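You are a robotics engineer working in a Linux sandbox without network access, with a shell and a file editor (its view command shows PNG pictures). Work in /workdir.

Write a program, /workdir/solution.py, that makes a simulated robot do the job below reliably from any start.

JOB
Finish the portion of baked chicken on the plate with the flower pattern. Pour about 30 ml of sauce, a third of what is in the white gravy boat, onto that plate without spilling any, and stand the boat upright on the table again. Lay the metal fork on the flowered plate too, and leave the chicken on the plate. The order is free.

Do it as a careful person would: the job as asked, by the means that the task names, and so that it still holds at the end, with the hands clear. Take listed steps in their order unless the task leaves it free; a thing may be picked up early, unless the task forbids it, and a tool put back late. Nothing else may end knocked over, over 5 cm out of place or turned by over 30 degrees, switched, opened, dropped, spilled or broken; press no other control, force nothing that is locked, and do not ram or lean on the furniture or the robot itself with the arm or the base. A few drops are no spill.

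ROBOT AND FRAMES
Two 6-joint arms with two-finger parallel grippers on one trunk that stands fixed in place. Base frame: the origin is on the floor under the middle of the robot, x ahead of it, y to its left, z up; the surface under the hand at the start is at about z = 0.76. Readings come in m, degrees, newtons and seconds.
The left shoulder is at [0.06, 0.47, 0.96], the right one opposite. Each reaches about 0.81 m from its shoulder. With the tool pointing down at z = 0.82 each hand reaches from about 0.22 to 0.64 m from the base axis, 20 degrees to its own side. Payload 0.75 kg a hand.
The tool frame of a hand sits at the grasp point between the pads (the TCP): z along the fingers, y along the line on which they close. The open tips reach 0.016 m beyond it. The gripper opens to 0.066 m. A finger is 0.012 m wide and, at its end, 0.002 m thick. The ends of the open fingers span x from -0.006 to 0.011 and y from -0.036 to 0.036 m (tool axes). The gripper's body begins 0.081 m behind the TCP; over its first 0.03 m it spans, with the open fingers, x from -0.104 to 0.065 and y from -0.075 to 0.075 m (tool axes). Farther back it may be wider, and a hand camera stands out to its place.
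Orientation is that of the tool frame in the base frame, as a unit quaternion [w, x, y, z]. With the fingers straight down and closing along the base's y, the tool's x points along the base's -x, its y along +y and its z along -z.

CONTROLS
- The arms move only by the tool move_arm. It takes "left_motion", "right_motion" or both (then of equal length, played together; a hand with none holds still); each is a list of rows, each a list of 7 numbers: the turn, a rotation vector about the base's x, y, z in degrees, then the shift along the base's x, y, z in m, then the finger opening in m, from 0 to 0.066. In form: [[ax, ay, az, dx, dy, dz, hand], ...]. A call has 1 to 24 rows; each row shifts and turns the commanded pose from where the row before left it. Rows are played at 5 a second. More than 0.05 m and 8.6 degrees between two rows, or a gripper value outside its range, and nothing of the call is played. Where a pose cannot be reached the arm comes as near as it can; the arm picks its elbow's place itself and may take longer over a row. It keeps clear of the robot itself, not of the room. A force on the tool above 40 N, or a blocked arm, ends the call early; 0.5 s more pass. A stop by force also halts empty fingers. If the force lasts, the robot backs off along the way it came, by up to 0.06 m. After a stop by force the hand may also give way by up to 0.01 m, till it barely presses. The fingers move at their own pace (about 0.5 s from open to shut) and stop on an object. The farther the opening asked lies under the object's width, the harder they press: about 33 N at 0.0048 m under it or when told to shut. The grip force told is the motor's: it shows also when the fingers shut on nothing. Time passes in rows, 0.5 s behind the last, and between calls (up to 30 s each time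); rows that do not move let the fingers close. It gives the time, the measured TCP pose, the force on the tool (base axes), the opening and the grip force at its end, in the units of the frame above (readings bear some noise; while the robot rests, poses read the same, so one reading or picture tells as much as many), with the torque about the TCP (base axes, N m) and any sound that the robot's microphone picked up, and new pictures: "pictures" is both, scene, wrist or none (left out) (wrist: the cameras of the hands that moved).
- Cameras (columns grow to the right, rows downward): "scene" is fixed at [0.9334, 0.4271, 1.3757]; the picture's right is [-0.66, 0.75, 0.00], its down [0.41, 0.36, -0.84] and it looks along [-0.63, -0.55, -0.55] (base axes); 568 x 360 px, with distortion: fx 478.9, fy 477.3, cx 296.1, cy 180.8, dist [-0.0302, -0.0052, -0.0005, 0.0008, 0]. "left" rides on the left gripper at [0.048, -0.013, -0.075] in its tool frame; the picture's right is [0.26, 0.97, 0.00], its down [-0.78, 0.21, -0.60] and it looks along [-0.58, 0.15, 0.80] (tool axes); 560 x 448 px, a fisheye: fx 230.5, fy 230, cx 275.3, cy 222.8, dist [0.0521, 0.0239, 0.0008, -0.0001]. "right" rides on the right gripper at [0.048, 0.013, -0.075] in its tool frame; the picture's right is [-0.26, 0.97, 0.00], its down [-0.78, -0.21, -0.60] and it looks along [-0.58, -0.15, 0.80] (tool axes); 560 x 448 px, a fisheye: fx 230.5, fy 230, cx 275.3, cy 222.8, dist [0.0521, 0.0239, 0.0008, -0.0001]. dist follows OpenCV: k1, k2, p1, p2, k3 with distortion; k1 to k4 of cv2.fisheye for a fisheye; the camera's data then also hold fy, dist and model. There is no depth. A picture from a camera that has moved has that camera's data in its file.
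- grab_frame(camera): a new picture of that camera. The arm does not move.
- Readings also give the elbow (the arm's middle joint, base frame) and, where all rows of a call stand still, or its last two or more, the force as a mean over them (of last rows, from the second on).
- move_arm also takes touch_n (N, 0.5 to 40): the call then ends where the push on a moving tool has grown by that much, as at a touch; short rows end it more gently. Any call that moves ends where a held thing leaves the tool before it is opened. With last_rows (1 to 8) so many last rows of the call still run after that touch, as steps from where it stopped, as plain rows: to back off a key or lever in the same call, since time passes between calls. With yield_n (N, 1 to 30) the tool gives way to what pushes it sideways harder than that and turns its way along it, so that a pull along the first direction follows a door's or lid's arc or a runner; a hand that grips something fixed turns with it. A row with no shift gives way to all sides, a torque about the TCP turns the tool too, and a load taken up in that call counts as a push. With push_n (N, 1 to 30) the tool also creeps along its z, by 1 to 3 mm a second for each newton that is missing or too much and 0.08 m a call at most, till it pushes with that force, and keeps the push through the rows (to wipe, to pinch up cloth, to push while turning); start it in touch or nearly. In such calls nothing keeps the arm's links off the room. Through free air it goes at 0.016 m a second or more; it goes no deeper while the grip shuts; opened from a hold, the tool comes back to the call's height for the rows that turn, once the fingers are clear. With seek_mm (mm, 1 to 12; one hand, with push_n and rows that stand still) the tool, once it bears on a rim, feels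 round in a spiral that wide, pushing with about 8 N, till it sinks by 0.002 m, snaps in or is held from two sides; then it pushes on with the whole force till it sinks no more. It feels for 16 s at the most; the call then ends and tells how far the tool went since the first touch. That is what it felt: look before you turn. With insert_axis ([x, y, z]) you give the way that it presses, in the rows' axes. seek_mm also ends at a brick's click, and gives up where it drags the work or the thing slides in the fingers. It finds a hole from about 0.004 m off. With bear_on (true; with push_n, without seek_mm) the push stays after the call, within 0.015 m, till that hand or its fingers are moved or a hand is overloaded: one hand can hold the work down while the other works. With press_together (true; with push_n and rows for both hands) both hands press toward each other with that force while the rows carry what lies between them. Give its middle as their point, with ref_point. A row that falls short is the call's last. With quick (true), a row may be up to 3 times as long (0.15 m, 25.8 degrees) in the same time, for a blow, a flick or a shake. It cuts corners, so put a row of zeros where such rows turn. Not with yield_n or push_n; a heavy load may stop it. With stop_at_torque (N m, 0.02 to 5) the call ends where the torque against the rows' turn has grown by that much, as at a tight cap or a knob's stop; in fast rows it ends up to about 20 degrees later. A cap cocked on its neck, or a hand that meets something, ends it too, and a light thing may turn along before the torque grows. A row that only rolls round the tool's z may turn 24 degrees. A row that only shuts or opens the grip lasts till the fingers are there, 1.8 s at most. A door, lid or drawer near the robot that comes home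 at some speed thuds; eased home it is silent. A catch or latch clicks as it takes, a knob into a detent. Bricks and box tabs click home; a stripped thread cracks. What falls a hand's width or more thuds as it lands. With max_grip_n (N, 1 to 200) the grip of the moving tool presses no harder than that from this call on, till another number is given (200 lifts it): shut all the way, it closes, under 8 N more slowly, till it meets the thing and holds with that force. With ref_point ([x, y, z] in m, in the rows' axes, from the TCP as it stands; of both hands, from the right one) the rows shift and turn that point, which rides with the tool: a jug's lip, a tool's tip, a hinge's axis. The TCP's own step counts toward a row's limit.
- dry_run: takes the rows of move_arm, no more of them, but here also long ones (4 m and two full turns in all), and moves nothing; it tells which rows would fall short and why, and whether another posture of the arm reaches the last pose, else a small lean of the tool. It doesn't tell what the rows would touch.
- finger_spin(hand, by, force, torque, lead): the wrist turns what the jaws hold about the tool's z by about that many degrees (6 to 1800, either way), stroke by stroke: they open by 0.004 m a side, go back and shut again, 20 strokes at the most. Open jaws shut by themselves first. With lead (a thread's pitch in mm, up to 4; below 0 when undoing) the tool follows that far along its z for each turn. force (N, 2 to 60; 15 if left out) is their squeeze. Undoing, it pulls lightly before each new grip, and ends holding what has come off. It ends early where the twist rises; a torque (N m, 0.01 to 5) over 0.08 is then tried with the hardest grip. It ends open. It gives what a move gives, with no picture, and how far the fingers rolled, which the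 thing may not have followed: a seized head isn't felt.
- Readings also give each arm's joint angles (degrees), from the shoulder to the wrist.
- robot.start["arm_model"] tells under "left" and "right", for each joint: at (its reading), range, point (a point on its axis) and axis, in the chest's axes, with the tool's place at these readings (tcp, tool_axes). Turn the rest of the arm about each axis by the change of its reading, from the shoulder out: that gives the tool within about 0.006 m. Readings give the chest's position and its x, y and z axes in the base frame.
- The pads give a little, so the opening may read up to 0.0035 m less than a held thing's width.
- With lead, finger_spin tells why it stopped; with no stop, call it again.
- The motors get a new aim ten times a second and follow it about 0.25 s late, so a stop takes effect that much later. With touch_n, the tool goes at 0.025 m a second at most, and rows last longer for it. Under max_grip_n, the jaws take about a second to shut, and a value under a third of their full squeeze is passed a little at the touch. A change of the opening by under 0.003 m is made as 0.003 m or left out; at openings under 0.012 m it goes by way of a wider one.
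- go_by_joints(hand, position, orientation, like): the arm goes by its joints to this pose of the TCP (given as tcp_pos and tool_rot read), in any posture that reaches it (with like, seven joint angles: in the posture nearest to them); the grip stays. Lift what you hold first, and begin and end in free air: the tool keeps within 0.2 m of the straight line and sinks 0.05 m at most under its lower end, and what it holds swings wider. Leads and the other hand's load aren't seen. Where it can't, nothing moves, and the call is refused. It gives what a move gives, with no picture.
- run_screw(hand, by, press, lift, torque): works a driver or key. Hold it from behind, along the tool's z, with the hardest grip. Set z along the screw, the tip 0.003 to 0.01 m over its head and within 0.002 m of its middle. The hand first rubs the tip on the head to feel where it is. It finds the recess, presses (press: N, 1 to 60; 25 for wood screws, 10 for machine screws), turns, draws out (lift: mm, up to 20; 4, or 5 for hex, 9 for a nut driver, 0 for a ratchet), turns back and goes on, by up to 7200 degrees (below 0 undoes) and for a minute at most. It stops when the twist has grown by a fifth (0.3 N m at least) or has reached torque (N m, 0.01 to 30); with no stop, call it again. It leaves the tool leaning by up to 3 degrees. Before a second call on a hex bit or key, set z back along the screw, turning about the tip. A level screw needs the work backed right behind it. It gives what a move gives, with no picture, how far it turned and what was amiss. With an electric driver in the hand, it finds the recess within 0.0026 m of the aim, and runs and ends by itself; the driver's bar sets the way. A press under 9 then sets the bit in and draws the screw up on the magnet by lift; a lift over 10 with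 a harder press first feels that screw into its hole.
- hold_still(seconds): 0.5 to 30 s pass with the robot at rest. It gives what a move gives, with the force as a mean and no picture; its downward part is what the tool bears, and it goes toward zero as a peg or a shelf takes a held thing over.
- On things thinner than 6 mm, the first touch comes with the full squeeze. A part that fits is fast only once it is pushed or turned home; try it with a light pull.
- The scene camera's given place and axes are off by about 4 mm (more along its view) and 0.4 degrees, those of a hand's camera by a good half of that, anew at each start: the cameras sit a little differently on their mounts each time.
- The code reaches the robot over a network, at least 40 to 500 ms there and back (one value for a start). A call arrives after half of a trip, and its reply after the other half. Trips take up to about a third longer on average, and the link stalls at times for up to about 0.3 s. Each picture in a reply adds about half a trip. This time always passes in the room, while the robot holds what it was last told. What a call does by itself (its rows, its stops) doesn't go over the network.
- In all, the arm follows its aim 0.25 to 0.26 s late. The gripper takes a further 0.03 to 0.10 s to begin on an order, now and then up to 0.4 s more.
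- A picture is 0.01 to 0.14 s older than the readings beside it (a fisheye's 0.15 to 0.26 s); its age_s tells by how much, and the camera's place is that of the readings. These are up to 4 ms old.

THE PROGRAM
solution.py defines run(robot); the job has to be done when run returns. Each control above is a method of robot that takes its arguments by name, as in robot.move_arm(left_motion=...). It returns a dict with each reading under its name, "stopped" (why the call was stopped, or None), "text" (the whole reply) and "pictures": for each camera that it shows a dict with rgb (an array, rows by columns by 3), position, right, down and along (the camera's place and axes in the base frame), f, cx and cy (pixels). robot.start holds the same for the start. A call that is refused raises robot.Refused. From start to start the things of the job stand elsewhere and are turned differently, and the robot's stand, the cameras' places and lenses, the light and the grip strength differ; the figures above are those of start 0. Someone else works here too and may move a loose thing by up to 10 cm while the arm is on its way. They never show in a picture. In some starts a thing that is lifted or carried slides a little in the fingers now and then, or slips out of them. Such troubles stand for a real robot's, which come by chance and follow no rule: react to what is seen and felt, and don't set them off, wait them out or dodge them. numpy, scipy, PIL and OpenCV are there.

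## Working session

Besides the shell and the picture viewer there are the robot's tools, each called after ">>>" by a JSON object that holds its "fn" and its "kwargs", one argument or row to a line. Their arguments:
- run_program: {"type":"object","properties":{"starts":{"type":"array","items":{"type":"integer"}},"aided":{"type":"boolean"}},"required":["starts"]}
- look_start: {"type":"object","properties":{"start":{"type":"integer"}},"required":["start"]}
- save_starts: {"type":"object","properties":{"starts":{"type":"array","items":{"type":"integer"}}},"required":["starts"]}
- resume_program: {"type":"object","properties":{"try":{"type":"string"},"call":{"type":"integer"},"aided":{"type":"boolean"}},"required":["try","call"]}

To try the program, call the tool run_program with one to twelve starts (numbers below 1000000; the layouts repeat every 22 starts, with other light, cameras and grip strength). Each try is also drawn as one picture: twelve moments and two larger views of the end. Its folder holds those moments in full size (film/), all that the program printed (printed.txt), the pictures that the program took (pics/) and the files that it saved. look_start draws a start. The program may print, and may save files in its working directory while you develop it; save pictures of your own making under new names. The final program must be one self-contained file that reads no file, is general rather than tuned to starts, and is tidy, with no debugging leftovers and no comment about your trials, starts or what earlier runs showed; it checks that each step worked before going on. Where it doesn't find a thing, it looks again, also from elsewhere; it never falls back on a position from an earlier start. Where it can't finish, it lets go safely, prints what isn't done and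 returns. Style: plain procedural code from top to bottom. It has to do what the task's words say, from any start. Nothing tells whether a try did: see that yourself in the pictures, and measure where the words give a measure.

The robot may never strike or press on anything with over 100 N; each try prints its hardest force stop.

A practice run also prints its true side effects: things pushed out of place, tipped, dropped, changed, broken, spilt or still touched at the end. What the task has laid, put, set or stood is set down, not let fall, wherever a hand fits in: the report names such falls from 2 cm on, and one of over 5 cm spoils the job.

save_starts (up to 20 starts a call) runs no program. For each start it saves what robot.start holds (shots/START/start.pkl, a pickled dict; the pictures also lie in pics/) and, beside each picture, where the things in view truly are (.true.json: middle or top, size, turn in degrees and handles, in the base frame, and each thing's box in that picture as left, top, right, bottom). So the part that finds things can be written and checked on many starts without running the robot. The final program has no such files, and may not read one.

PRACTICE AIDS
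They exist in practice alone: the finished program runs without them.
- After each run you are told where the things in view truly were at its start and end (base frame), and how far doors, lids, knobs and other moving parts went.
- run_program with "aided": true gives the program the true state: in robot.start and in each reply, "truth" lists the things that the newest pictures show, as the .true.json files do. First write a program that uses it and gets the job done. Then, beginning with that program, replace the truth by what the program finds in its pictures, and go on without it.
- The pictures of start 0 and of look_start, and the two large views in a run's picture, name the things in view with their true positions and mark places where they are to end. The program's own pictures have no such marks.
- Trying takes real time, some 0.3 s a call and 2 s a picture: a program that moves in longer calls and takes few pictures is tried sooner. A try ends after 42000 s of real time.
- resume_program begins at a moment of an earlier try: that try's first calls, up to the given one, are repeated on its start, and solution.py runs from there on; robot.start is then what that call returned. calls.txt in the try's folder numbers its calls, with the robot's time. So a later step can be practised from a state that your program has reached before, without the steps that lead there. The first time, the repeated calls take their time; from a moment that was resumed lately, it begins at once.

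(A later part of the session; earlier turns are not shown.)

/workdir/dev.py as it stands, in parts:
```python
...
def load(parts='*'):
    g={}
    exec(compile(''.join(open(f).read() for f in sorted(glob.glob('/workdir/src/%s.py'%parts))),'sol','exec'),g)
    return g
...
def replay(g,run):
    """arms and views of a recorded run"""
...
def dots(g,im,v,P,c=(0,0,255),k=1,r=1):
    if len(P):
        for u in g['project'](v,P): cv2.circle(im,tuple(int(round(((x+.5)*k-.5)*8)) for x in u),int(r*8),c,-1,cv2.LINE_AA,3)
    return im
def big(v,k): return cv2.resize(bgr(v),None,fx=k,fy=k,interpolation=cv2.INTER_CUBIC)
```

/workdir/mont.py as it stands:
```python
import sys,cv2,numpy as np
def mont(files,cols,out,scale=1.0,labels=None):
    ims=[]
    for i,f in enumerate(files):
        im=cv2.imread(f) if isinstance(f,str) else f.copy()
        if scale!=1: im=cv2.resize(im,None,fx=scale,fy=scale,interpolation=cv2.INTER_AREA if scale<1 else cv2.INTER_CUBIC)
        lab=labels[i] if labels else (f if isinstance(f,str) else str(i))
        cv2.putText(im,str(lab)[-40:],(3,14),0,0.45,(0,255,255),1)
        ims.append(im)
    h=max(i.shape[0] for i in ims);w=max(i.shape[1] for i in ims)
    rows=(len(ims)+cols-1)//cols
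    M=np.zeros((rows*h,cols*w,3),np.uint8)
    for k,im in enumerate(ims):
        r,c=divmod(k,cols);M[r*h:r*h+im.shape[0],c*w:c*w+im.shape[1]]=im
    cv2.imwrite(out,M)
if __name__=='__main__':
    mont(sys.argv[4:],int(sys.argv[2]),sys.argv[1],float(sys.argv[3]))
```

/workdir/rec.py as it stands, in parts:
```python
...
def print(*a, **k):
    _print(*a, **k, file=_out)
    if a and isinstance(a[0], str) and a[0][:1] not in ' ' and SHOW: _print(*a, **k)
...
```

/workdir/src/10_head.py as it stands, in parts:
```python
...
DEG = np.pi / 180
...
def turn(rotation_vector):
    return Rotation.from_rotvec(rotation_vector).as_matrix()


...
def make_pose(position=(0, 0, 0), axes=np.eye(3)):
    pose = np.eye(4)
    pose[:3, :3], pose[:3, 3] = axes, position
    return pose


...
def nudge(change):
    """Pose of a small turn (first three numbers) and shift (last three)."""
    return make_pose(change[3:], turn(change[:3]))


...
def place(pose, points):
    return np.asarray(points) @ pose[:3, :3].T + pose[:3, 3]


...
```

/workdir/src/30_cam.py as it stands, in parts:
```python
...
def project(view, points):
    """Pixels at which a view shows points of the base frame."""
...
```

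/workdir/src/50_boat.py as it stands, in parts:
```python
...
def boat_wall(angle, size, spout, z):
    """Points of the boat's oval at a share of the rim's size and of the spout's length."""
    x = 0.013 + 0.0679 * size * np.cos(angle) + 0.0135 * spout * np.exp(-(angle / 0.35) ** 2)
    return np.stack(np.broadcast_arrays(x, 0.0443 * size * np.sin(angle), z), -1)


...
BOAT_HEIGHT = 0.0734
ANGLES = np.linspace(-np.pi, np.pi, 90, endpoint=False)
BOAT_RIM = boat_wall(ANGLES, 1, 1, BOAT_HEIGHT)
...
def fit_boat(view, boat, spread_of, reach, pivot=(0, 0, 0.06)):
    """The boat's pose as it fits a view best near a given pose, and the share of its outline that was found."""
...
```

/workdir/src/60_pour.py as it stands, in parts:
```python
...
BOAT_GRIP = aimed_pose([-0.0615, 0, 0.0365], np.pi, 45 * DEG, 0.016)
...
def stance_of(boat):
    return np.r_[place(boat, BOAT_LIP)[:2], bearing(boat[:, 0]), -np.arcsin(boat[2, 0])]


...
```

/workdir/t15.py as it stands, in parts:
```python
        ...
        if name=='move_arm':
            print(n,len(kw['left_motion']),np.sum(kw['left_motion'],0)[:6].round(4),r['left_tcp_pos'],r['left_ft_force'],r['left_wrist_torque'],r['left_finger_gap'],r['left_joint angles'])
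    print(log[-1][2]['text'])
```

>>> {"fn": "run_program", "kwargs": {
  "starts": [0,1,9,19],
  "aided": true
}}

```text
start 0: the program ran to its end; ended at 196 s after 129 calls; force stops 0; side effects: spilled 50 ml or g; spilled 50 ml, and the words allow no drop; something was spilt; picture: runs/011_start0/film.png
truly, at the start (base frame, m): gravy boat middle [0.34, 0.115, 0.797], turned 90.0 degrees; flowered plate middle [0.54, 0.0, 0.771], turned 90.0 degrees; table top [0.58, 0.15, 0.76], turned 90.0 degrees; dinner fork middle [0.328, -0.112, 0.768], turned -123.0 degrees; pepper mill middle [0.41, -0.245, 0.85], turned 90.0 degrees; salt shaker middle [0.32, -0.25, 0.804], turned 90.0 degrees; tumbler middle [0.54, -0.27, 0.806], turned 90.0 degrees; lump of baked cheese with spinach middle [0.431, 0.276, 0.769]; baked cheese curd middle [0.46, 0.292, 0.768]; spinach clump middle [0.438, 0.327, 0.768]; baked chicken thigh middle [0.589, -0.027, 0.789]; dinner plate middle [0.43, -0.45, 0.779], turned 90.0 degrees; dinner plate middle [0.43, -0.45, 0.772], turned 90.0 degrees; tumbler middle [0.655, -0.26, 0.806], turned 90.0 degrees; baked cheese curd middle [0.508, 0.298, 0.767]; spinach clump middle [0.526, 0.334, 0.769]
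truly, at the end (base frame, m): gravy boat middle [0.337, 0.107, 0.797], turned 88.0 degrees; flowered plate middle [0.54, 0.0, 0.771], turned 90.0 degrees; table top [0.58, 0.15, 0.76], turned 90.0 degrees; dinner fork middle [0.328, -0.112, 0.768], turned -123.0 degrees; pepper mill middle [0.41, -0.245, 0.85], turned 90.0 degrees; salt shaker middle [0.32, -0.25, 0.804], turned 90.0 degrees; tumbler middle [0.54, -0.27, 0.806], turned 90.0 degrees; spinach clump middle [0.438, 0.327, 0.768]; baked chicken thigh middle [0.5, 0.395, 0.776]; lump of baked cheese with spinach middle [0.431, 0.276, 0.769]; baked cheese curd middle [0.46, 0.292, 0.768]; spinach clump middle [0.526, 0.334, 0.769]; baked cheese curd middle [0.508, 0.298, 0.767]; spinach clump middle [0.556, 0.359, 0.772]; baked chicken thigh middle [0.589, -0.027, 0.789]; dinner plate middle [0.43, -0.45, 0.779], turned 90.0 degrees

start 1: the program ran to its end; ended at 194 s after 119 calls; force stops 0; side effects: spilled 35 ml or g; spilled 35 ml, and the words allow no drop; something was spilt; picture: runs/011_start1/film.png
truly, at the start (base frame, m): gravy boat middle [0.34, 0.165, 0.797], turned 90.0 degrees; flowered plate middle [0.54, 0.05, 0.771], turned 90.0 degrees; table top [0.58, 0.2, 0.76], turned 90.0 degrees; dinner fork middle [0.346, -0.065, 0.768], turned -89.0 degrees; pepper mill middle [0.41, -0.195, 0.85], turned 90.0 degrees; salt shaker middle [0.32, -0.2, 0.804], turned 90.0 degrees; tumbler middle [0.54, -0.22, 0.806], turned 90.0 degrees; baked chicken thigh middle [0.589, 0.023, 0.789]; lump of baked cheese with spinach middle [0.431, 0.326, 0.769]; baked cheese curd middle [0.46, 0.342, 0.768]; spinach clump middle [0.438, 0.377, 0.768]; dinner plate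 middle [0.43, -0.4, 0.779], turned 90.0 degrees; tumbler middle [0.655, -0.21, 0.806], turned 90.0 degrees; dinner plate middle [0.43, -0.4, 0.772], turned 90.0 degrees; baked cheese curd middle [0.508, 0.348, 0.767]; baked chicken thigh middle [0.582, 0.321, 0.776]
truly, at the end (base frame, m): gravy boat middle [0.339, 0.163, 0.797], turned 90.0 degrees; flowered plate middle [0.54, 0.05, 0.771], turned 90.0 degrees; table top [0.58, 0.2, 0.76], turned 90.0 degrees; dinner fork middle [0.346, -0.065, 0.768], turned -89.0 degrees; pepper mill middle [0.41, -0.195, 0.85], turned 90.0 degrees; salt shaker middle [0.32, -0.2, 0.804], turned 90.0 degrees; spinach clump middle [0.438, 0.377, 0.768]; lump of baked cheese with spinach middle [0.431, 0.326, 0.769]; tumbler middle [0.54, -0.22, 0.806], turned 90.0 degrees; baked cheese curd middle [0.46, 0.342, 0.768]; baked chicken thigh middle [0.5, 0.445, 0.776]; spinach clump middle [0.526, 0.384, 0.769]; baked chicken thigh middle [0.589, 0.023, 0.789]; spinach clump middle [0.556, 0.409, 0.772]; baked chicken thigh middle [0.582, 0.321, 0.776]; foil-lined baking pan middle [0.598, 0.351, 0.788], turned -10.0 degrees

start 9: the program ran to its end; ended at 233 s after 125 calls; force stops 0; side effects: gravy boat tipped; spilled 89 ml or g; spilled 89 ml, and the words allow no drop; gravy boat is still touched; something was spilt; picture: runs/011_start9/film.png
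truly, at the start (base frame, m): gravy boat middle [0.39, 0.165, 0.797], turned 90.0 degrees; flowered plate middle [0.59, 0.05, 0.771], turned 90.0 degrees; table top [0.63, 0.2, 0.76], turned 90.0 degrees; dinner fork middle [0.424, -0.119, 0.768], turned -175.0 degrees; salt shaker middle [0.37, -0.2, 0.804], turned 90.0 degrees; pepper mill middle [0.46, -0.195, 0.85], turned 90.0 degrees; lump of baked cheese with spinach middle [0.481, 0.326, 0.769]; baked cheese curd middle [0.51, 0.342, 0.768]; spinach clump middle [0.488, 0.377, 0.768]; baked cheese curd middle [0.558, 0.348, 0.767]; lump of baked cheese with spinach middle [0.491, 0.447, 0.767]; spinach clump middle [0.576, 0.384, 0.769]; baked chicken thigh middle [0.632, 0.321, 0.776]; baked chicken thigh middle [0.55, 0.445, 0.776]; spinach clump middle [0.606, 0.409, 0.772]; foil-lined baking pan middle [0.648, 0.351, 0.788], turned -10.0 degrees
truly, at the end (base frame, m): gravy boat middle [0.389, 0.124, 0.873], turned 97.0 degrees; flowered plate middle [0.59, 0.05, 0.771], turned 90.0 degrees; table top [0.63, 0.2, 0.76], turned 90.0 degrees; dinner fork middle [0.424, -0.119, 0.768], turned -175.0 degrees; lump of baked cheese with spinach middle [0.481, 0.326, 0.769]; baked cheese curd middle [0.51, 0.342, 0.768]; salt shaker middle [0.37, -0.2, 0.804], turned 90.0 degrees; pepper mill middle [0.46, -0.195, 0.85], turned 90.0 degrees; spinach clump middle [0.488, 0.377, 0.768]; baked chicken thigh middle [0.639, 0.023, 0.789]; baked cheese curd middle [0.558, 0.348, 0.767]; baked chicken thigh middle [0.632, 0.321, 0.776]; spinach clump middle [0.576, 0.384, 0.769]; lump of baked cheese with spinach middle [0.491, 0.447, 0.767]; foil-lined baking pan middle [0.648, 0.351, 0.788], turned -10.0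 degrees; baked chicken thigh middle [0.55, 0.445, 0.776]
CRASH , end, eased(int(5 * seconds) + 1)))
    ~~~~~^^^^^^^^^^^^^^^^^^^^^^^^^^^^^^^^^^^^^^^^^^^^^^^^^^^^^^^^^^^^^^
  File "solution.py", line 783, in carry
    raise Trouble(f"the {arm.hand} arm cannot reach where the boat has to go")
<run_path>.Trouble: the left arm cannot reach where the boat has to go

start 19: the program ran to its end; ended at 179 s after 114 calls; force stops 0; side effects: gravy boat tipped; spilled 89 ml or g; spilled 89 ml, and the words allow no drop; gravy boat is still touched; something was spilt; picture: runs/011_start19/film.png
truly, at the start (base frame, m): gravy boat middle [0.34, 0.115, 0.797], turned 90.0 degrees; flowered plate middle [0.54, 0.0, 0.771], turned 90.0 degrees; table top [0.58, 0.15, 0.76], turned 90.0 degrees; dinner fork middle [0.361, -0.105, 0.768], turned 91.0 degrees; pepper mill middle [0.41, -0.245, 0.85], turned 90.0 degrees; salt shaker middle [0.32, -0.25, 0.804], turned 90.0 degrees; lump of baked cheese with spinach middle [0.431, 0.276, 0.769]; baked cheese curd middle [0.46, 0.292, 0.768]; spinach clump middle [0.438, 0.327, 0.768]; baked cheese curd middle [0.508, 0.298, 0.767]; spinach clump middle [0.526, 0.334, 0.769]; baked chicken thigh middle [0.582, 0.271, 0.776]; lump of baked cheese with spinach middle [0.441, 0.397, 0.767]; tumbler middle [0.54, -0.27, 0.806], turned 90.0 degrees; baked chicken thigh middle [0.5, 0.395, 0.776]; foil-lined baking pan middle [0.598, 0.301, 0.788], turned -10.0 degrees
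truly, at the end (base frame, m): gravy boat middle [0.341, 0.074, 0.874], turned 77.0 degrees; flowered plate middle [0.54, 0.0, 0.771], turned 90.0 degrees; table top [0.58, 0.15, 0.76], turned 90.0 degrees; dinner fork middle [0.361, -0.105, 0.768], turned 91.0 degrees; pepper mill middle [0.41, -0.245, 0.85], turned 90.0 degrees; salt shaker middle [0.32, -0.25, 0.804], turned 90.0 degrees; lump of baked cheese with spinach middle [0.431, 0.276, 0.769]; baked cheese curd middle [0.46, 0.292, 0.768]; baked chicken thigh middle [0.589, -0.027, 0.789]; spinach clump middle [0.438, 0.327, 0.768]; baked cheese curd middle [0.508, 0.298, 0.767]; tumbler middle [0.54, -0.27, 0.806], turned 90.0 degrees; baked chicken thigh middle [0.582, 0.271, 0.776]; spinach clump middle [0.526, 0.334, 0.769]; foil-lined baking pan middle [0.598, 0.301, 0.788], turned -10.0 degrees; lump of baked cheese with spinach middle [0.441, 0.397, 0.767]
CRASH , end, eased(int(5 * seconds) + 1)))
    ~~~~~^^^^^^^^^^^^^^^^^^^^^^^^^^^^^^^^^^^^^^^^^^^^^^^^^^^^^^^^^^^^^^
  File "solution.py", line 783, in carry
    raise Trouble(f"the {arm.hand} arm cannot reach where the boat has to go")
<run_path>.Trouble: the left arm cannot reach where the boat has to go
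```

```bash
cd /workdir
grep -h "cal left\|  at \|tilt" runs/011_start1/out.txt | cut -c1-150; for s in 0 9 19; do echo; grep -h "  at \|^tilt \(8\|46\|50\|56\|62\|68\|74\|0\) " runs/011_start$s/out.txt | cut -c1-150; done
cat > t20.py <<'E'
from dev import *
g=load()
log,arms,V=replay(g,'011_start1')
W=[v for v in V if v.tag=='held']
mont([big(v,1)[20:330,110:430] for v in W[:24]],6,'v/a.png',0.8)
E
python3 t20.py
```

```text
   cal left 4 cost 4.4 [-0.4 -0.3  0.1  1.7  0.3  1.6] [ 2.1  0.1 -0.6] [0.5384 0.0467 0.7813]
   at [-0.2 -0.6 -0.5] [-0.  -0.2  0.1]
tilt 8 68.3   held 0.88 slip [ 2.7  0.7 -1.9] [-2.6 -2.9 -1.1] stance [  0.336   0.062 -91.834   8.229] low 0.0318 gap 0.0081
tilt 16 72.4   held 0.91 slip [ 2.6  0.7 -1.6] [-2.5 -2.5 -1.3] stance [  0.337   0.064 -91.092  16.342] low 0.0279 gap 0.0081
tilt 24 77.7   held 0.91 slip [ 2.7  1.  -1.9] [-2.2 -2.9 -1.6] stance [  0.334   0.063 -91.984  24.626] low 0.0309 gap 0.0081
tilt 29 82.8   held 0.83 slip [ 2.7  0.9 -1.9] [-2.3 -2.9 -1.5] stance [  0.337   0.06  -91.216  28.912] low 0.0344 gap 0.0081
tilt 33 87.8   held 0.84 slip [ 2.5  0.8 -1.5] [-2.6 -2.5 -1.2] stance [  0.337   0.06  -90.37   32.476] low 0.0363 gap 0.0081
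tilt 36 92.8   held 0.84 slip [ 2.3  1.1 -1.6] [-2.3 -2.4 -1.4] stance [  0.336   0.062 -91.418  36.368] low 0.0315 gap 0.0081
tilt 38 96.4   held 0.78 slip [ 2.4  1.1 -1.6] [-2.3 -2.3 -1.3] stance [  0.336   0.063 -91.314  37.913] low 0.0307 gap 0.0081
tilt 40 104.3   held 0.76 slip [ 2.2  1.2 -1.7] [-2.3 -2.3 -1.3] stance [  0.335   0.062 -91.627  40.038] low 0.0295 gap 0.0081
tilt 42 112.0   held 0.68 slip [ 2.1  1.1 -1.7] [-2.5 -2.2 -1. ] stance [  0.336   0.062 -91.161  42.135] low 0.0283 gap 0.0081
tilt 44 119.9   held 0.69 slip [ 2.2  1.  -1.9] [-2.4 -2.5 -1.1] stance [  0.337   0.062 -91.314  44.141] low 0.0297 gap 0.0081
tilt 46 127.8   held 0.68 slip [ 2.3  1.2 -1.3] [-1.1 -3.  -2.8] stance [  0.339   0.061 -90.442  46.135] low 0.0328 gap 0.0081
tilt 36 146.9   held 0.79 slip [ 2.4  1.  -1.6] [-2.2 -2.4 -1.3] stance [  0.335   0.062 -91.355  35.567] low 0.028 gap 0.0081
tilt 33 150.7   held 0.85 slip [ 2.5  0.6 -1.9] [-2.8 -2.9 -0.5] stance [  0.335   0.062 -91.384  32.71 ] low 0.0299 gap 0.0081
tilt 29 154.5   held 0.86 slip [ 2.4  1.  -1.8] [-2.4 -2.7 -1.1] stance [  0.336   0.062 -91.081  29.023] low 0.0317 gap 0.0081
tilt 24 158.4   held 0.89 slip [ 2.6  1.1 -1.8] [-2.2 -2.7 -1.3] stance [  0.336   0.062 -91.093  23.707] low 0.033 gap 0.0081
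tilt 16 163.8   held 0.89 slip [ 2.5  1.  -1.9] [-2.3 -2.7 -1.1] stance [  0.337   0.063 -90.806  15.182] low 0.0344 gap 0.0081
tilt 8 169.1   held 0.89 slip [ 2.5  0.9 -2. ] [-2.6 -2.7 -0.7] stance [  0.335   0.064 -91.223   7.682] low 0.0298 gap 0.0081
tilt 0 173.4   held 0.9 slip [ 2.5  0.8 -1.8] [-2.7 -2.4 -0.6] stance [  0.337   0.062 -90.747  -0.015] low 0.0303 gap 0.0081

   at [ 0.4 -0.4 -0.8] [0.1 0.4 0.2]
tilt 8 62.6   held 0.91 slip [ 0.7 21.7 -1.4] [-2.4 -1.4  2.4] stance [  0.332   0.015 -92.393  18.961] low 0.0101 gap 0.009
tilt 46 118.2   held 0.95 slip [ 0.5 22.  -1.3] [-3.4 -1.2  3. ] stance [  0.331   0.013 -92.563  45.47 ] low 0.0314 gap 0.009
tilt 50 132.5   held 0.95 slip [ 0.5 22.1 -1.4] [-3.3 -1.3  2.9] stance [  0.332   0.014 -92.373  49.821] low 0.0321 gap 0.009
tilt 8 171.1   held 0.86 slip [ 0.4 22.9 -1.5] [-2.  -1.5  2.1] stance [  0.331   0.012 -92.312   8.086] low 0.0295 gap 0.0088
tilt 0 174.9   held 0.91 slip [ 0.5 22.8 -0.9] [-2.4 -0.9  2.5] stance [  0.332   0.013 -91.429   0.31 ] low 0.0281 gap 0.0088

   at [ 0.7 -0.1 -0.9] [-0.1  0.2 -0.3]
tilt 8 79.1   held 0.9 slip [ 2.4  0.  -0.2] [-2.8 -1.  -1.7] stance [  0.394   0.056 -91.846   8.094] low 0.0297 gap 0.008
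tilt 46 151.7   held 0.5 slip [ 8.1 13.5 -0.4] [-3.7 -3.6  0.8] stance [  0.398   0.05  -89.895  41.491] low 0.038 gap 0.008
tilt 50 173.4   held 0.58 slip [ 6.1 15.7 -2.4] [-4.9 -4.1  1.5] stance [  0.393   0.04  -93.467  40.6  ] low 0.0428 gap 0.008
tilt 56 193.8   held 0.69 slip [ 5.3 -0.8 -1. ] [-2.9 -4.5 -1.9] stance [  0.4     0.039 -88.298  48.041] low 0.0432 gap 0.008
tilt 62 205.1   held 0.76 slip [ 3.4  0.8 -2.7] [-2.3 -4.4 -2.4] stance [  0.391   0.058 -95.583  63.03 ] low 0.0328 gap 0.008
tilt 68 214.9   held 0.64 slip [ 3.1  0.5 -2.5] [-2.5 -4.  -2.1] stance [  0.392   0.055 -92.54   67.504] low 0.031 gap 0.008
tilt 74 224.6   held 0.75 slip [ 1.8 -0.1  0.1] [-3.2 -0.4 -1.5] stance [  0.399   0.054 -83.522  73.217] low 0.0295 gap 0.008

   at [ 0.6  0.6 -0.8] [ 0.2 -0.1 -0.1]
tilt 8 60.5   held 0.92 slip [ 1.5 -0.5  0.9] [-2.9  0.8 -0.9] stance [  0.335   0.016 -89.958   7.72 ] low 0.0302 gap 0.008
tilt 46 116.7   held 0.69 slip [ 0.  -0.1  3.1] [-2.1  3.3 -2. ] stance [  0.338   0.015 -89.29   45.558] low 0.0309 gap 0.008
tilt 50 131.8   held 0.67 slip [-0.7 -0.7  3.7] [-3.7  5.5  0.4] stance [  0.338   0.015 -89.399  49.328] low 0.0292 gap 0.008
tilt 56 147.3   held 0.69 slip [-1.3  2.7  4.2] [-4.4  5.9 -0.5] stance [  0.336   0.023 -90.782  59.815] low 0.0283 gap 0.0077
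tilt 62 155.2   held 0.69 slip [-2.1  3.2  3.4] [-4.8  5.8  0.1] stance [  0.336   0.014 -91.248  62.119] low 0.0297 gap 0.0077
tilt 68 164.4   held 0.72 slip [-1.3  2.9  4. ] [-4.2  5.6 -0.9] stance [  0.34    0.013 -87.888  67.772] low 0.032 gap 0.0077
tilt 74 172.3   held 0.72 slip [-1.   2.8  3.9] [-4.2  5.4 -0.8] stance [  0.337   0.015 -90.467  73.967] low 0.0298 gap 0.0077
```

View /workdir/v/a.png

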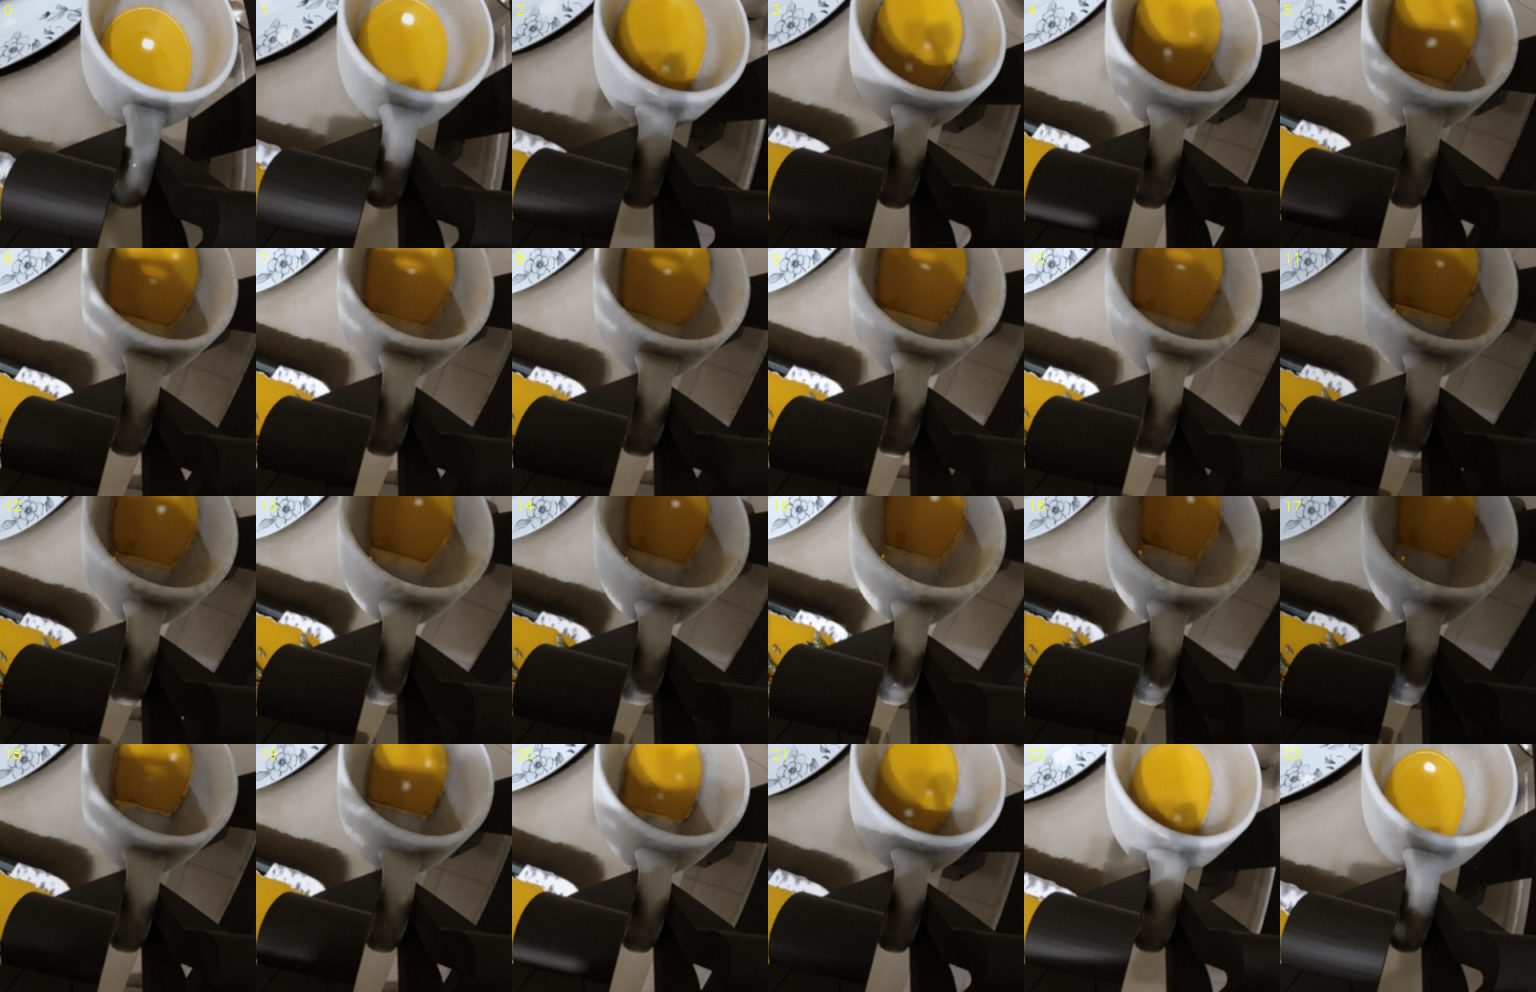

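```bash
cd /workdir && for s in 0 1 9 19; do echo $s; grep -B3 -A2 "  at " runs/011_start$s/out.txt | cut -c1-140; done
cat > t20.py <<'E'
from dev import *
g=load();ims=[]
for s in (0,1,19):
    log,arms,V=replay(g,f'011_start{s}')
    W=[v for v in V if v.tag=='boat'][-2:]+[v for v in V if v.tag=='held'][:1]
    print(s,[(v.reply['left_finger_gap'],v.reply['left_grasp_force']) for v in W])
    ims+=[np.clip((big(v,2)[0:640,240:860]/255.)**.6*255,0,255).astype(np.uint8) for v in W]
mont(ims,3,'v/a.png',0.75)
E
python3 t20.py
```

```text
0
   near 0.92 [0.6 0.1 0.7] [-0.2 -0.   0.3]
   near 0.84 [0.2 0.9 0.9] [-0.  -0.3 -0.2]
   near 0.93 [ 0.6  0.6 -0. ] [ 0.  -0.6 -1.2]
   at [ 0.4 -0.4 -0.8] [0.1 0.4 0.2]
   held 0.88 slip [ 1.6 -0.2 -1.1] [-2.  -2.  -1.3] stance [  0.331   0.013 -92.21   -0.035] low 0.002 gap 0.008
   held 0.9 slip [ 2.1 11.  -1.9] [-2.5 -2.1  3.6] stance [  0.328   0.011 -93.048  11.182] low 0.0038 gap 0.0098
1
   near 0.89 [-0.1  1.3  1.2] [-0.  -0.2  0.3]
   near 0.84 [1.2 1.3 1.4] [ 0.1 -0.8 -0.8]
   near 0.91 [-0.6 -0.6 -0.2] [-0.2 -0.4  0.8]
   at [-0.2 -0.6 -0.5] [-0.  -0.2  0.1]
   held 0.93 slip [ 1.9  0.  -1.7] [-2.9 -2.2 -1. ] stance [  0.336   0.063 -91.276   0.017] low 0.0018 gap 0.0079
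   held 0.85 slip [ 2.5  0.6 -1.5] [-2.7 -2.3 -1.1] stance [  0.335   0.061 -91.511   0.458] low 0.0322 gap 0.0081
9
   near 0.97 [1.6 0.5 1.5] [-0.1 -0.   0.3]
   near 0.85 [1.1 1.  1.6] [-0.1 -0.1  0. ]
   near 0.87 [-0.4 -0.1 -0.9] [-0.1 -0.4 -1.2]
   at [ 0.7 -0.1 -0.9] [-0.1  0.2 -0.3]
   held 0.92 slip [ 1.8 -0.2 -1.4] [-2.7 -2.2 -1.9] stance [  0.393   0.057 -92.665  -0.087] low 0.0029 gap 0.008
   held 0.92 slip [ 2.8  0.1 -1.1] [-2.6 -2.5 -2. ] stance [  0.392   0.057 -92.664   0.379] low 0.0324 gap 0.008
19
   near 0.94 [-0.2 -0.4  0.9] [-0.2 -0.   0.4]
   near 0.92 [0.5 0.6 1.1] [-0.2 -0.2 -0.1]
   near 0.95 [-0.3  0.2  0.1] [-0.2 -0.3 -0.2]
   at [ 0.6  0.6 -0.8] [ 0.2 -0.1 -0.1]
   held 0.99 slip [ 0.3 -0.5  0.6] [-2.8  0.9 -0.9] stance [  0.337   0.016 -89.611  -0.277] low 0.0023 gap 0.008
   held 0.91 slip [ 1.4 -0.6  1.1] [-3.   1.  -0.8] stance [  0.341   0.015 -88.706  -0.675] low 0.0334 gap 0.008
0 [(0.03, 0.0), (0.008, 33.0), (0.0098, 33.0)]
1 [(0.0299, 0.0), (0.0079, 29.3), (0.0081, 29.1)]
19 [(0.0301, 0.1), (0.008, 33.1), (0.008, 33.0)]
```

View /workdir/v/a.png

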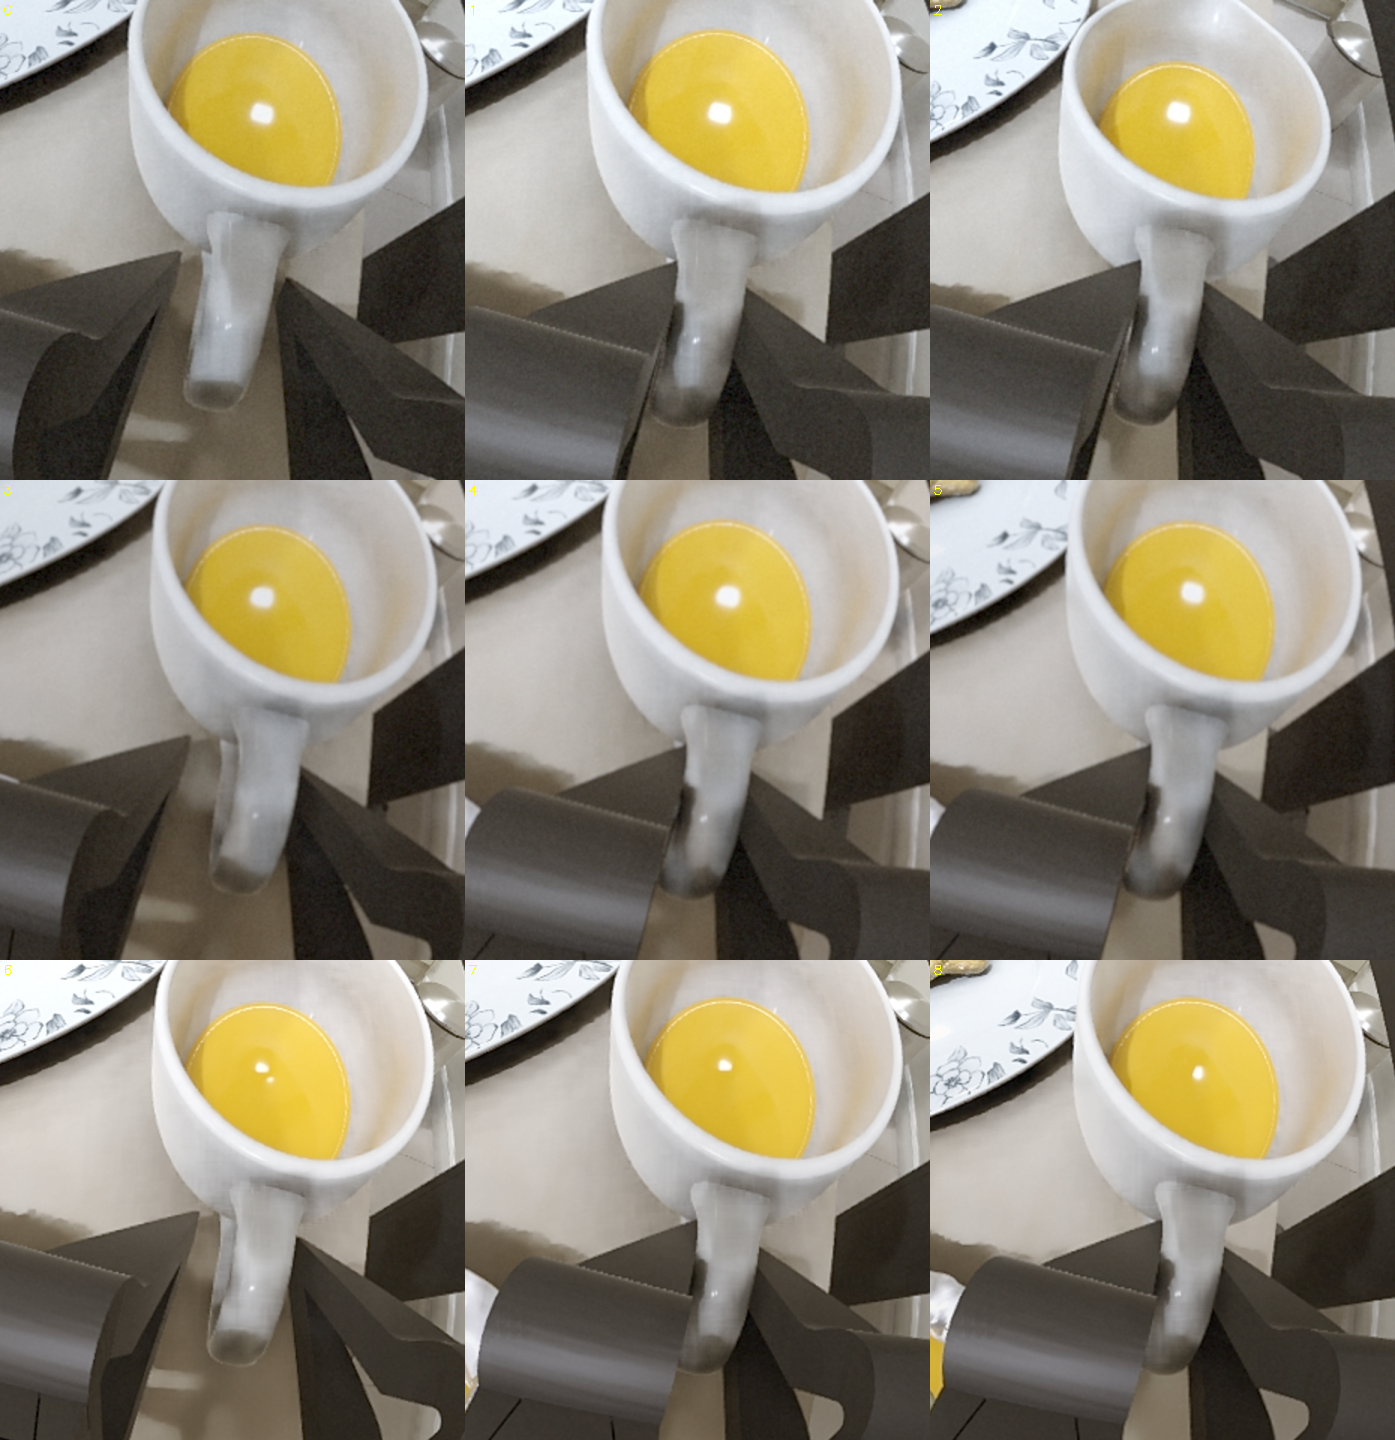

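```bash
cd /workdir
cat > t21.py <<'E'
from dev import *
g=load();globals().update(g)
D=[];ims=[]
for s,spilt in ((0,50),(1,35),(9,89),(19,89)):
    log,arms,V=replay(g,f'011_start{s}');a=arms['left']
    W=[v for v in V if v.tag=='held'];load_=np.linalg.inv(BOAT_GRIP);loads=[]
    for i,v in enumerate(W):
        hand=v.e['tool'];piv=BOAT_GRIP[:3,3];fits=[]
        for d in ([0,11,-11] if (s==0 and (i<2 or i==len(W)-1)) else [0]):
            fits.append(fit_boat(v,hand@load_@make_pose(piv,turn([0,d*DEG,0]))@make_pose(-piv),[.03,.04,.03,.003,.002,.003],8,piv))
        b,sh=max(fits,key=lambda f:f[1]);v.share=sh;v.load=np.linalg.inv(hand)@b
        if sh>.8:load_=v.load
    good=[v for v in W[1:-1] if v.share>.8];ref=good[0].load
    ch=np.median([np.r_[Rotation.from_matrix((np.linalg.inv(ref)@v.load)[:3,:3]).as_rotvec(),(np.linalg.inv(ref)@v.load)[:3,3]] for v in good],0);L=ref@nudge(ch)
    top=0
    for i,v in enumerate(W[1:-1]):
        b=v.e['tool']@L;tilt=stance_of(b)[3]/DEG;top=max(top,tilt)
        m=(cv2.GaussianBlur(v.sauce,(0,0),.7)>.74).astype(np.uint8);inside=np.zeros_like(m);cv2.fillPoly(inside,[project(v,place(b,boat_wall(ANGLES,.93,1,BOAT_HEIGHT))).round().astype(np.int32)],1)
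        m=cv2.morphologyEx(m*inside,cv2.MORPH_OPEN,np.ones((3,3),np.uint8))
        cs=cv2.findContours(m,cv2.RETR_EXTERNAL,cv2.CHAIN_APPROX_NONE)[0]
        if not cs: continue
        c=max(cs,key=len)[:,0];ok=cv2.erode(inside*(v.clear>-1),np.ones((7,7),np.uint8),borderValue=0)[c[:,1],c[:,0]]>0;c=c[ok]
        phase='before' if top<37 else 'after' if tilt<min(37,top-5) else 'pour'
        D.append(dict(s=s,spilt=spilt,n=v.n,tilt=tilt,phase=phase,px=c,cam=np.linalg.inv(b)@v.pose,up=b[2,:3],lens={k:x for k,x in v.lens.items() if k!='rgb'},t=v.reply['t'],true=v.truth['gravy boat']['tilt'],share=v.share))
        if s in(0,9) and i in(0,2,5,8,12,14):
            im=np.clip((big(v,2)/255.)**.6*255,0,255).astype(np.uint8)
            for u in c[::3]:cv2.circle(im,(int(u[0]*2),int(u[1]*2)),1,(255,0,0),-1)
            dots(g,im,v,place(b,BOAT_RIM),k=2);ims.append(im[:330,340:840])
    print(s,[(round(d['tilt'],1),d['true']) for d in D if d['s']==s])
pickle.dump(D,open('edges.pkl','wb'));mont(ims,3,'v/a.png',1)
E
python3 t21.py
```

```text
0 [(np.float64(19.3), 19), (np.float64(17.0), 17), (np.float64(24.4), 24), (np.float64(29.6), 30), (np.float64(33.4), 33), (np.float64(35.8), 36), (np.float64(37.7), 38), (np.float64(37.7), 38), (np.float64(39.6), 40), (np.float64(39.6), 40), (np.float64(41.8), 42), (np.float64(41.8), 42), (np.float64(43.5), 44), (np.float64(43.5), 44), (np.float64(45.5), 46), (np.float64(45.5), 46), (np.float64(47.9), 48), (np.float64(47.9), 48), (np.float64(49.8), 50), (np.float64(49.8), 50), (np.float64(49.8), 50), (np.float64(35.7), 36), (np.float64(32.7), 33), (np.float64(27.9), 29), (np.float64(22.9), 24), (np.float64(15.4), 16), (np.float64(7.2), 8), (np.float64(-0.4), 2)]
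1 [(np.float64(8.1), 8), (np.float64(16.2), 16), (np.float64(24.2), 24), (np.float64(28.5), 29), (np.float64(32.2), 32), (np.float64(35.8), 36), (np.float64(37.3), 38), (np.float64(37.3), 38), (np.float64(39.4), 40), (np.float64(39.4), 40), (np.float64(41.6), 42), (np.float64(41.6), 42), (np.float64(43.6), 44), (np.float64(43.6), 44), (np.float64(45.4), 46), (np.float64(45.4), 46), (np.float64(45.4), 46), (np.float64(35.1), 35), (np.float64(32.6), 33), (np.float64(28.6), 29), (np.float64(23.1), 23), (np.float64(14.7), 15), (np.float64(7.3), 8), (np.float64(-0.3), 2)]
9 [(np.float64(8.3), 8), (np.float64(16.2), 16), (np.float64(24.5), 24), (np.float64(28.8), 29), (np.float64(33.1), 33), (np.float64(35.9), 36), (np.float64(38.4), 38), (np.float64(38.4), 38), (np.float64(41.1), 41), (np.float64(41.1), 41), (np.float64(43.7), 44), (np.float64(43.7), 44), (np.float64(45.6), 46), (np.float64(45.6), 46), (np.float64(28.3), 29), (np.float64(28.3), 29), (np.float64(34.9), 35), (np.float64(34.9), 35), (np.float64(25.4), 26), (np.float64(25.4), 26), (np.float64(36.5), 37), (np.float64(36.5), 37), (np.float64(49.0), 49), (np.float64(49.0), 49), (np.float64(62.6), 63), (np.float64(62.6), 63), (np.float64(67.2), 67), (np.float64(67.2), 68), (np.float64(73.5), 74)]
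19 [(np.float64(7.8), 8), (np.float64(16.1), 16), (np.float64(24.0), 24), (np.float64(28.7), 29), (np.float64(33.1), 34), (np.float64(36.2), 37), (np.float64(37.3), 38), (np.float64(37.3), 38), (np.float64(39.5), 40), (np.float64(39.5), 40), (np.float64(41.9), 42), (np.float64(41.9), 42), (np.float64(43.8), 44), (np.float64(43.8), 44), (np.float64(45.2), 46), (np.float64(45.2), 46), (np.float64(47.3), 48), (np.float64(47.3), 48), (np.float64(49.4), 50), (np.float64(49.4), 50), (np.float64(52.0), 56), (np.float64(52.0), 56), (np.float64(56.5), 61), (np.float64(56.5), 61), (np.float64(58.3), 63), (np.float64(58.3), 63), (np.float64(64.4), 69), (np.float64(64.4), 69), (np.float64(70.5), 75)]
```

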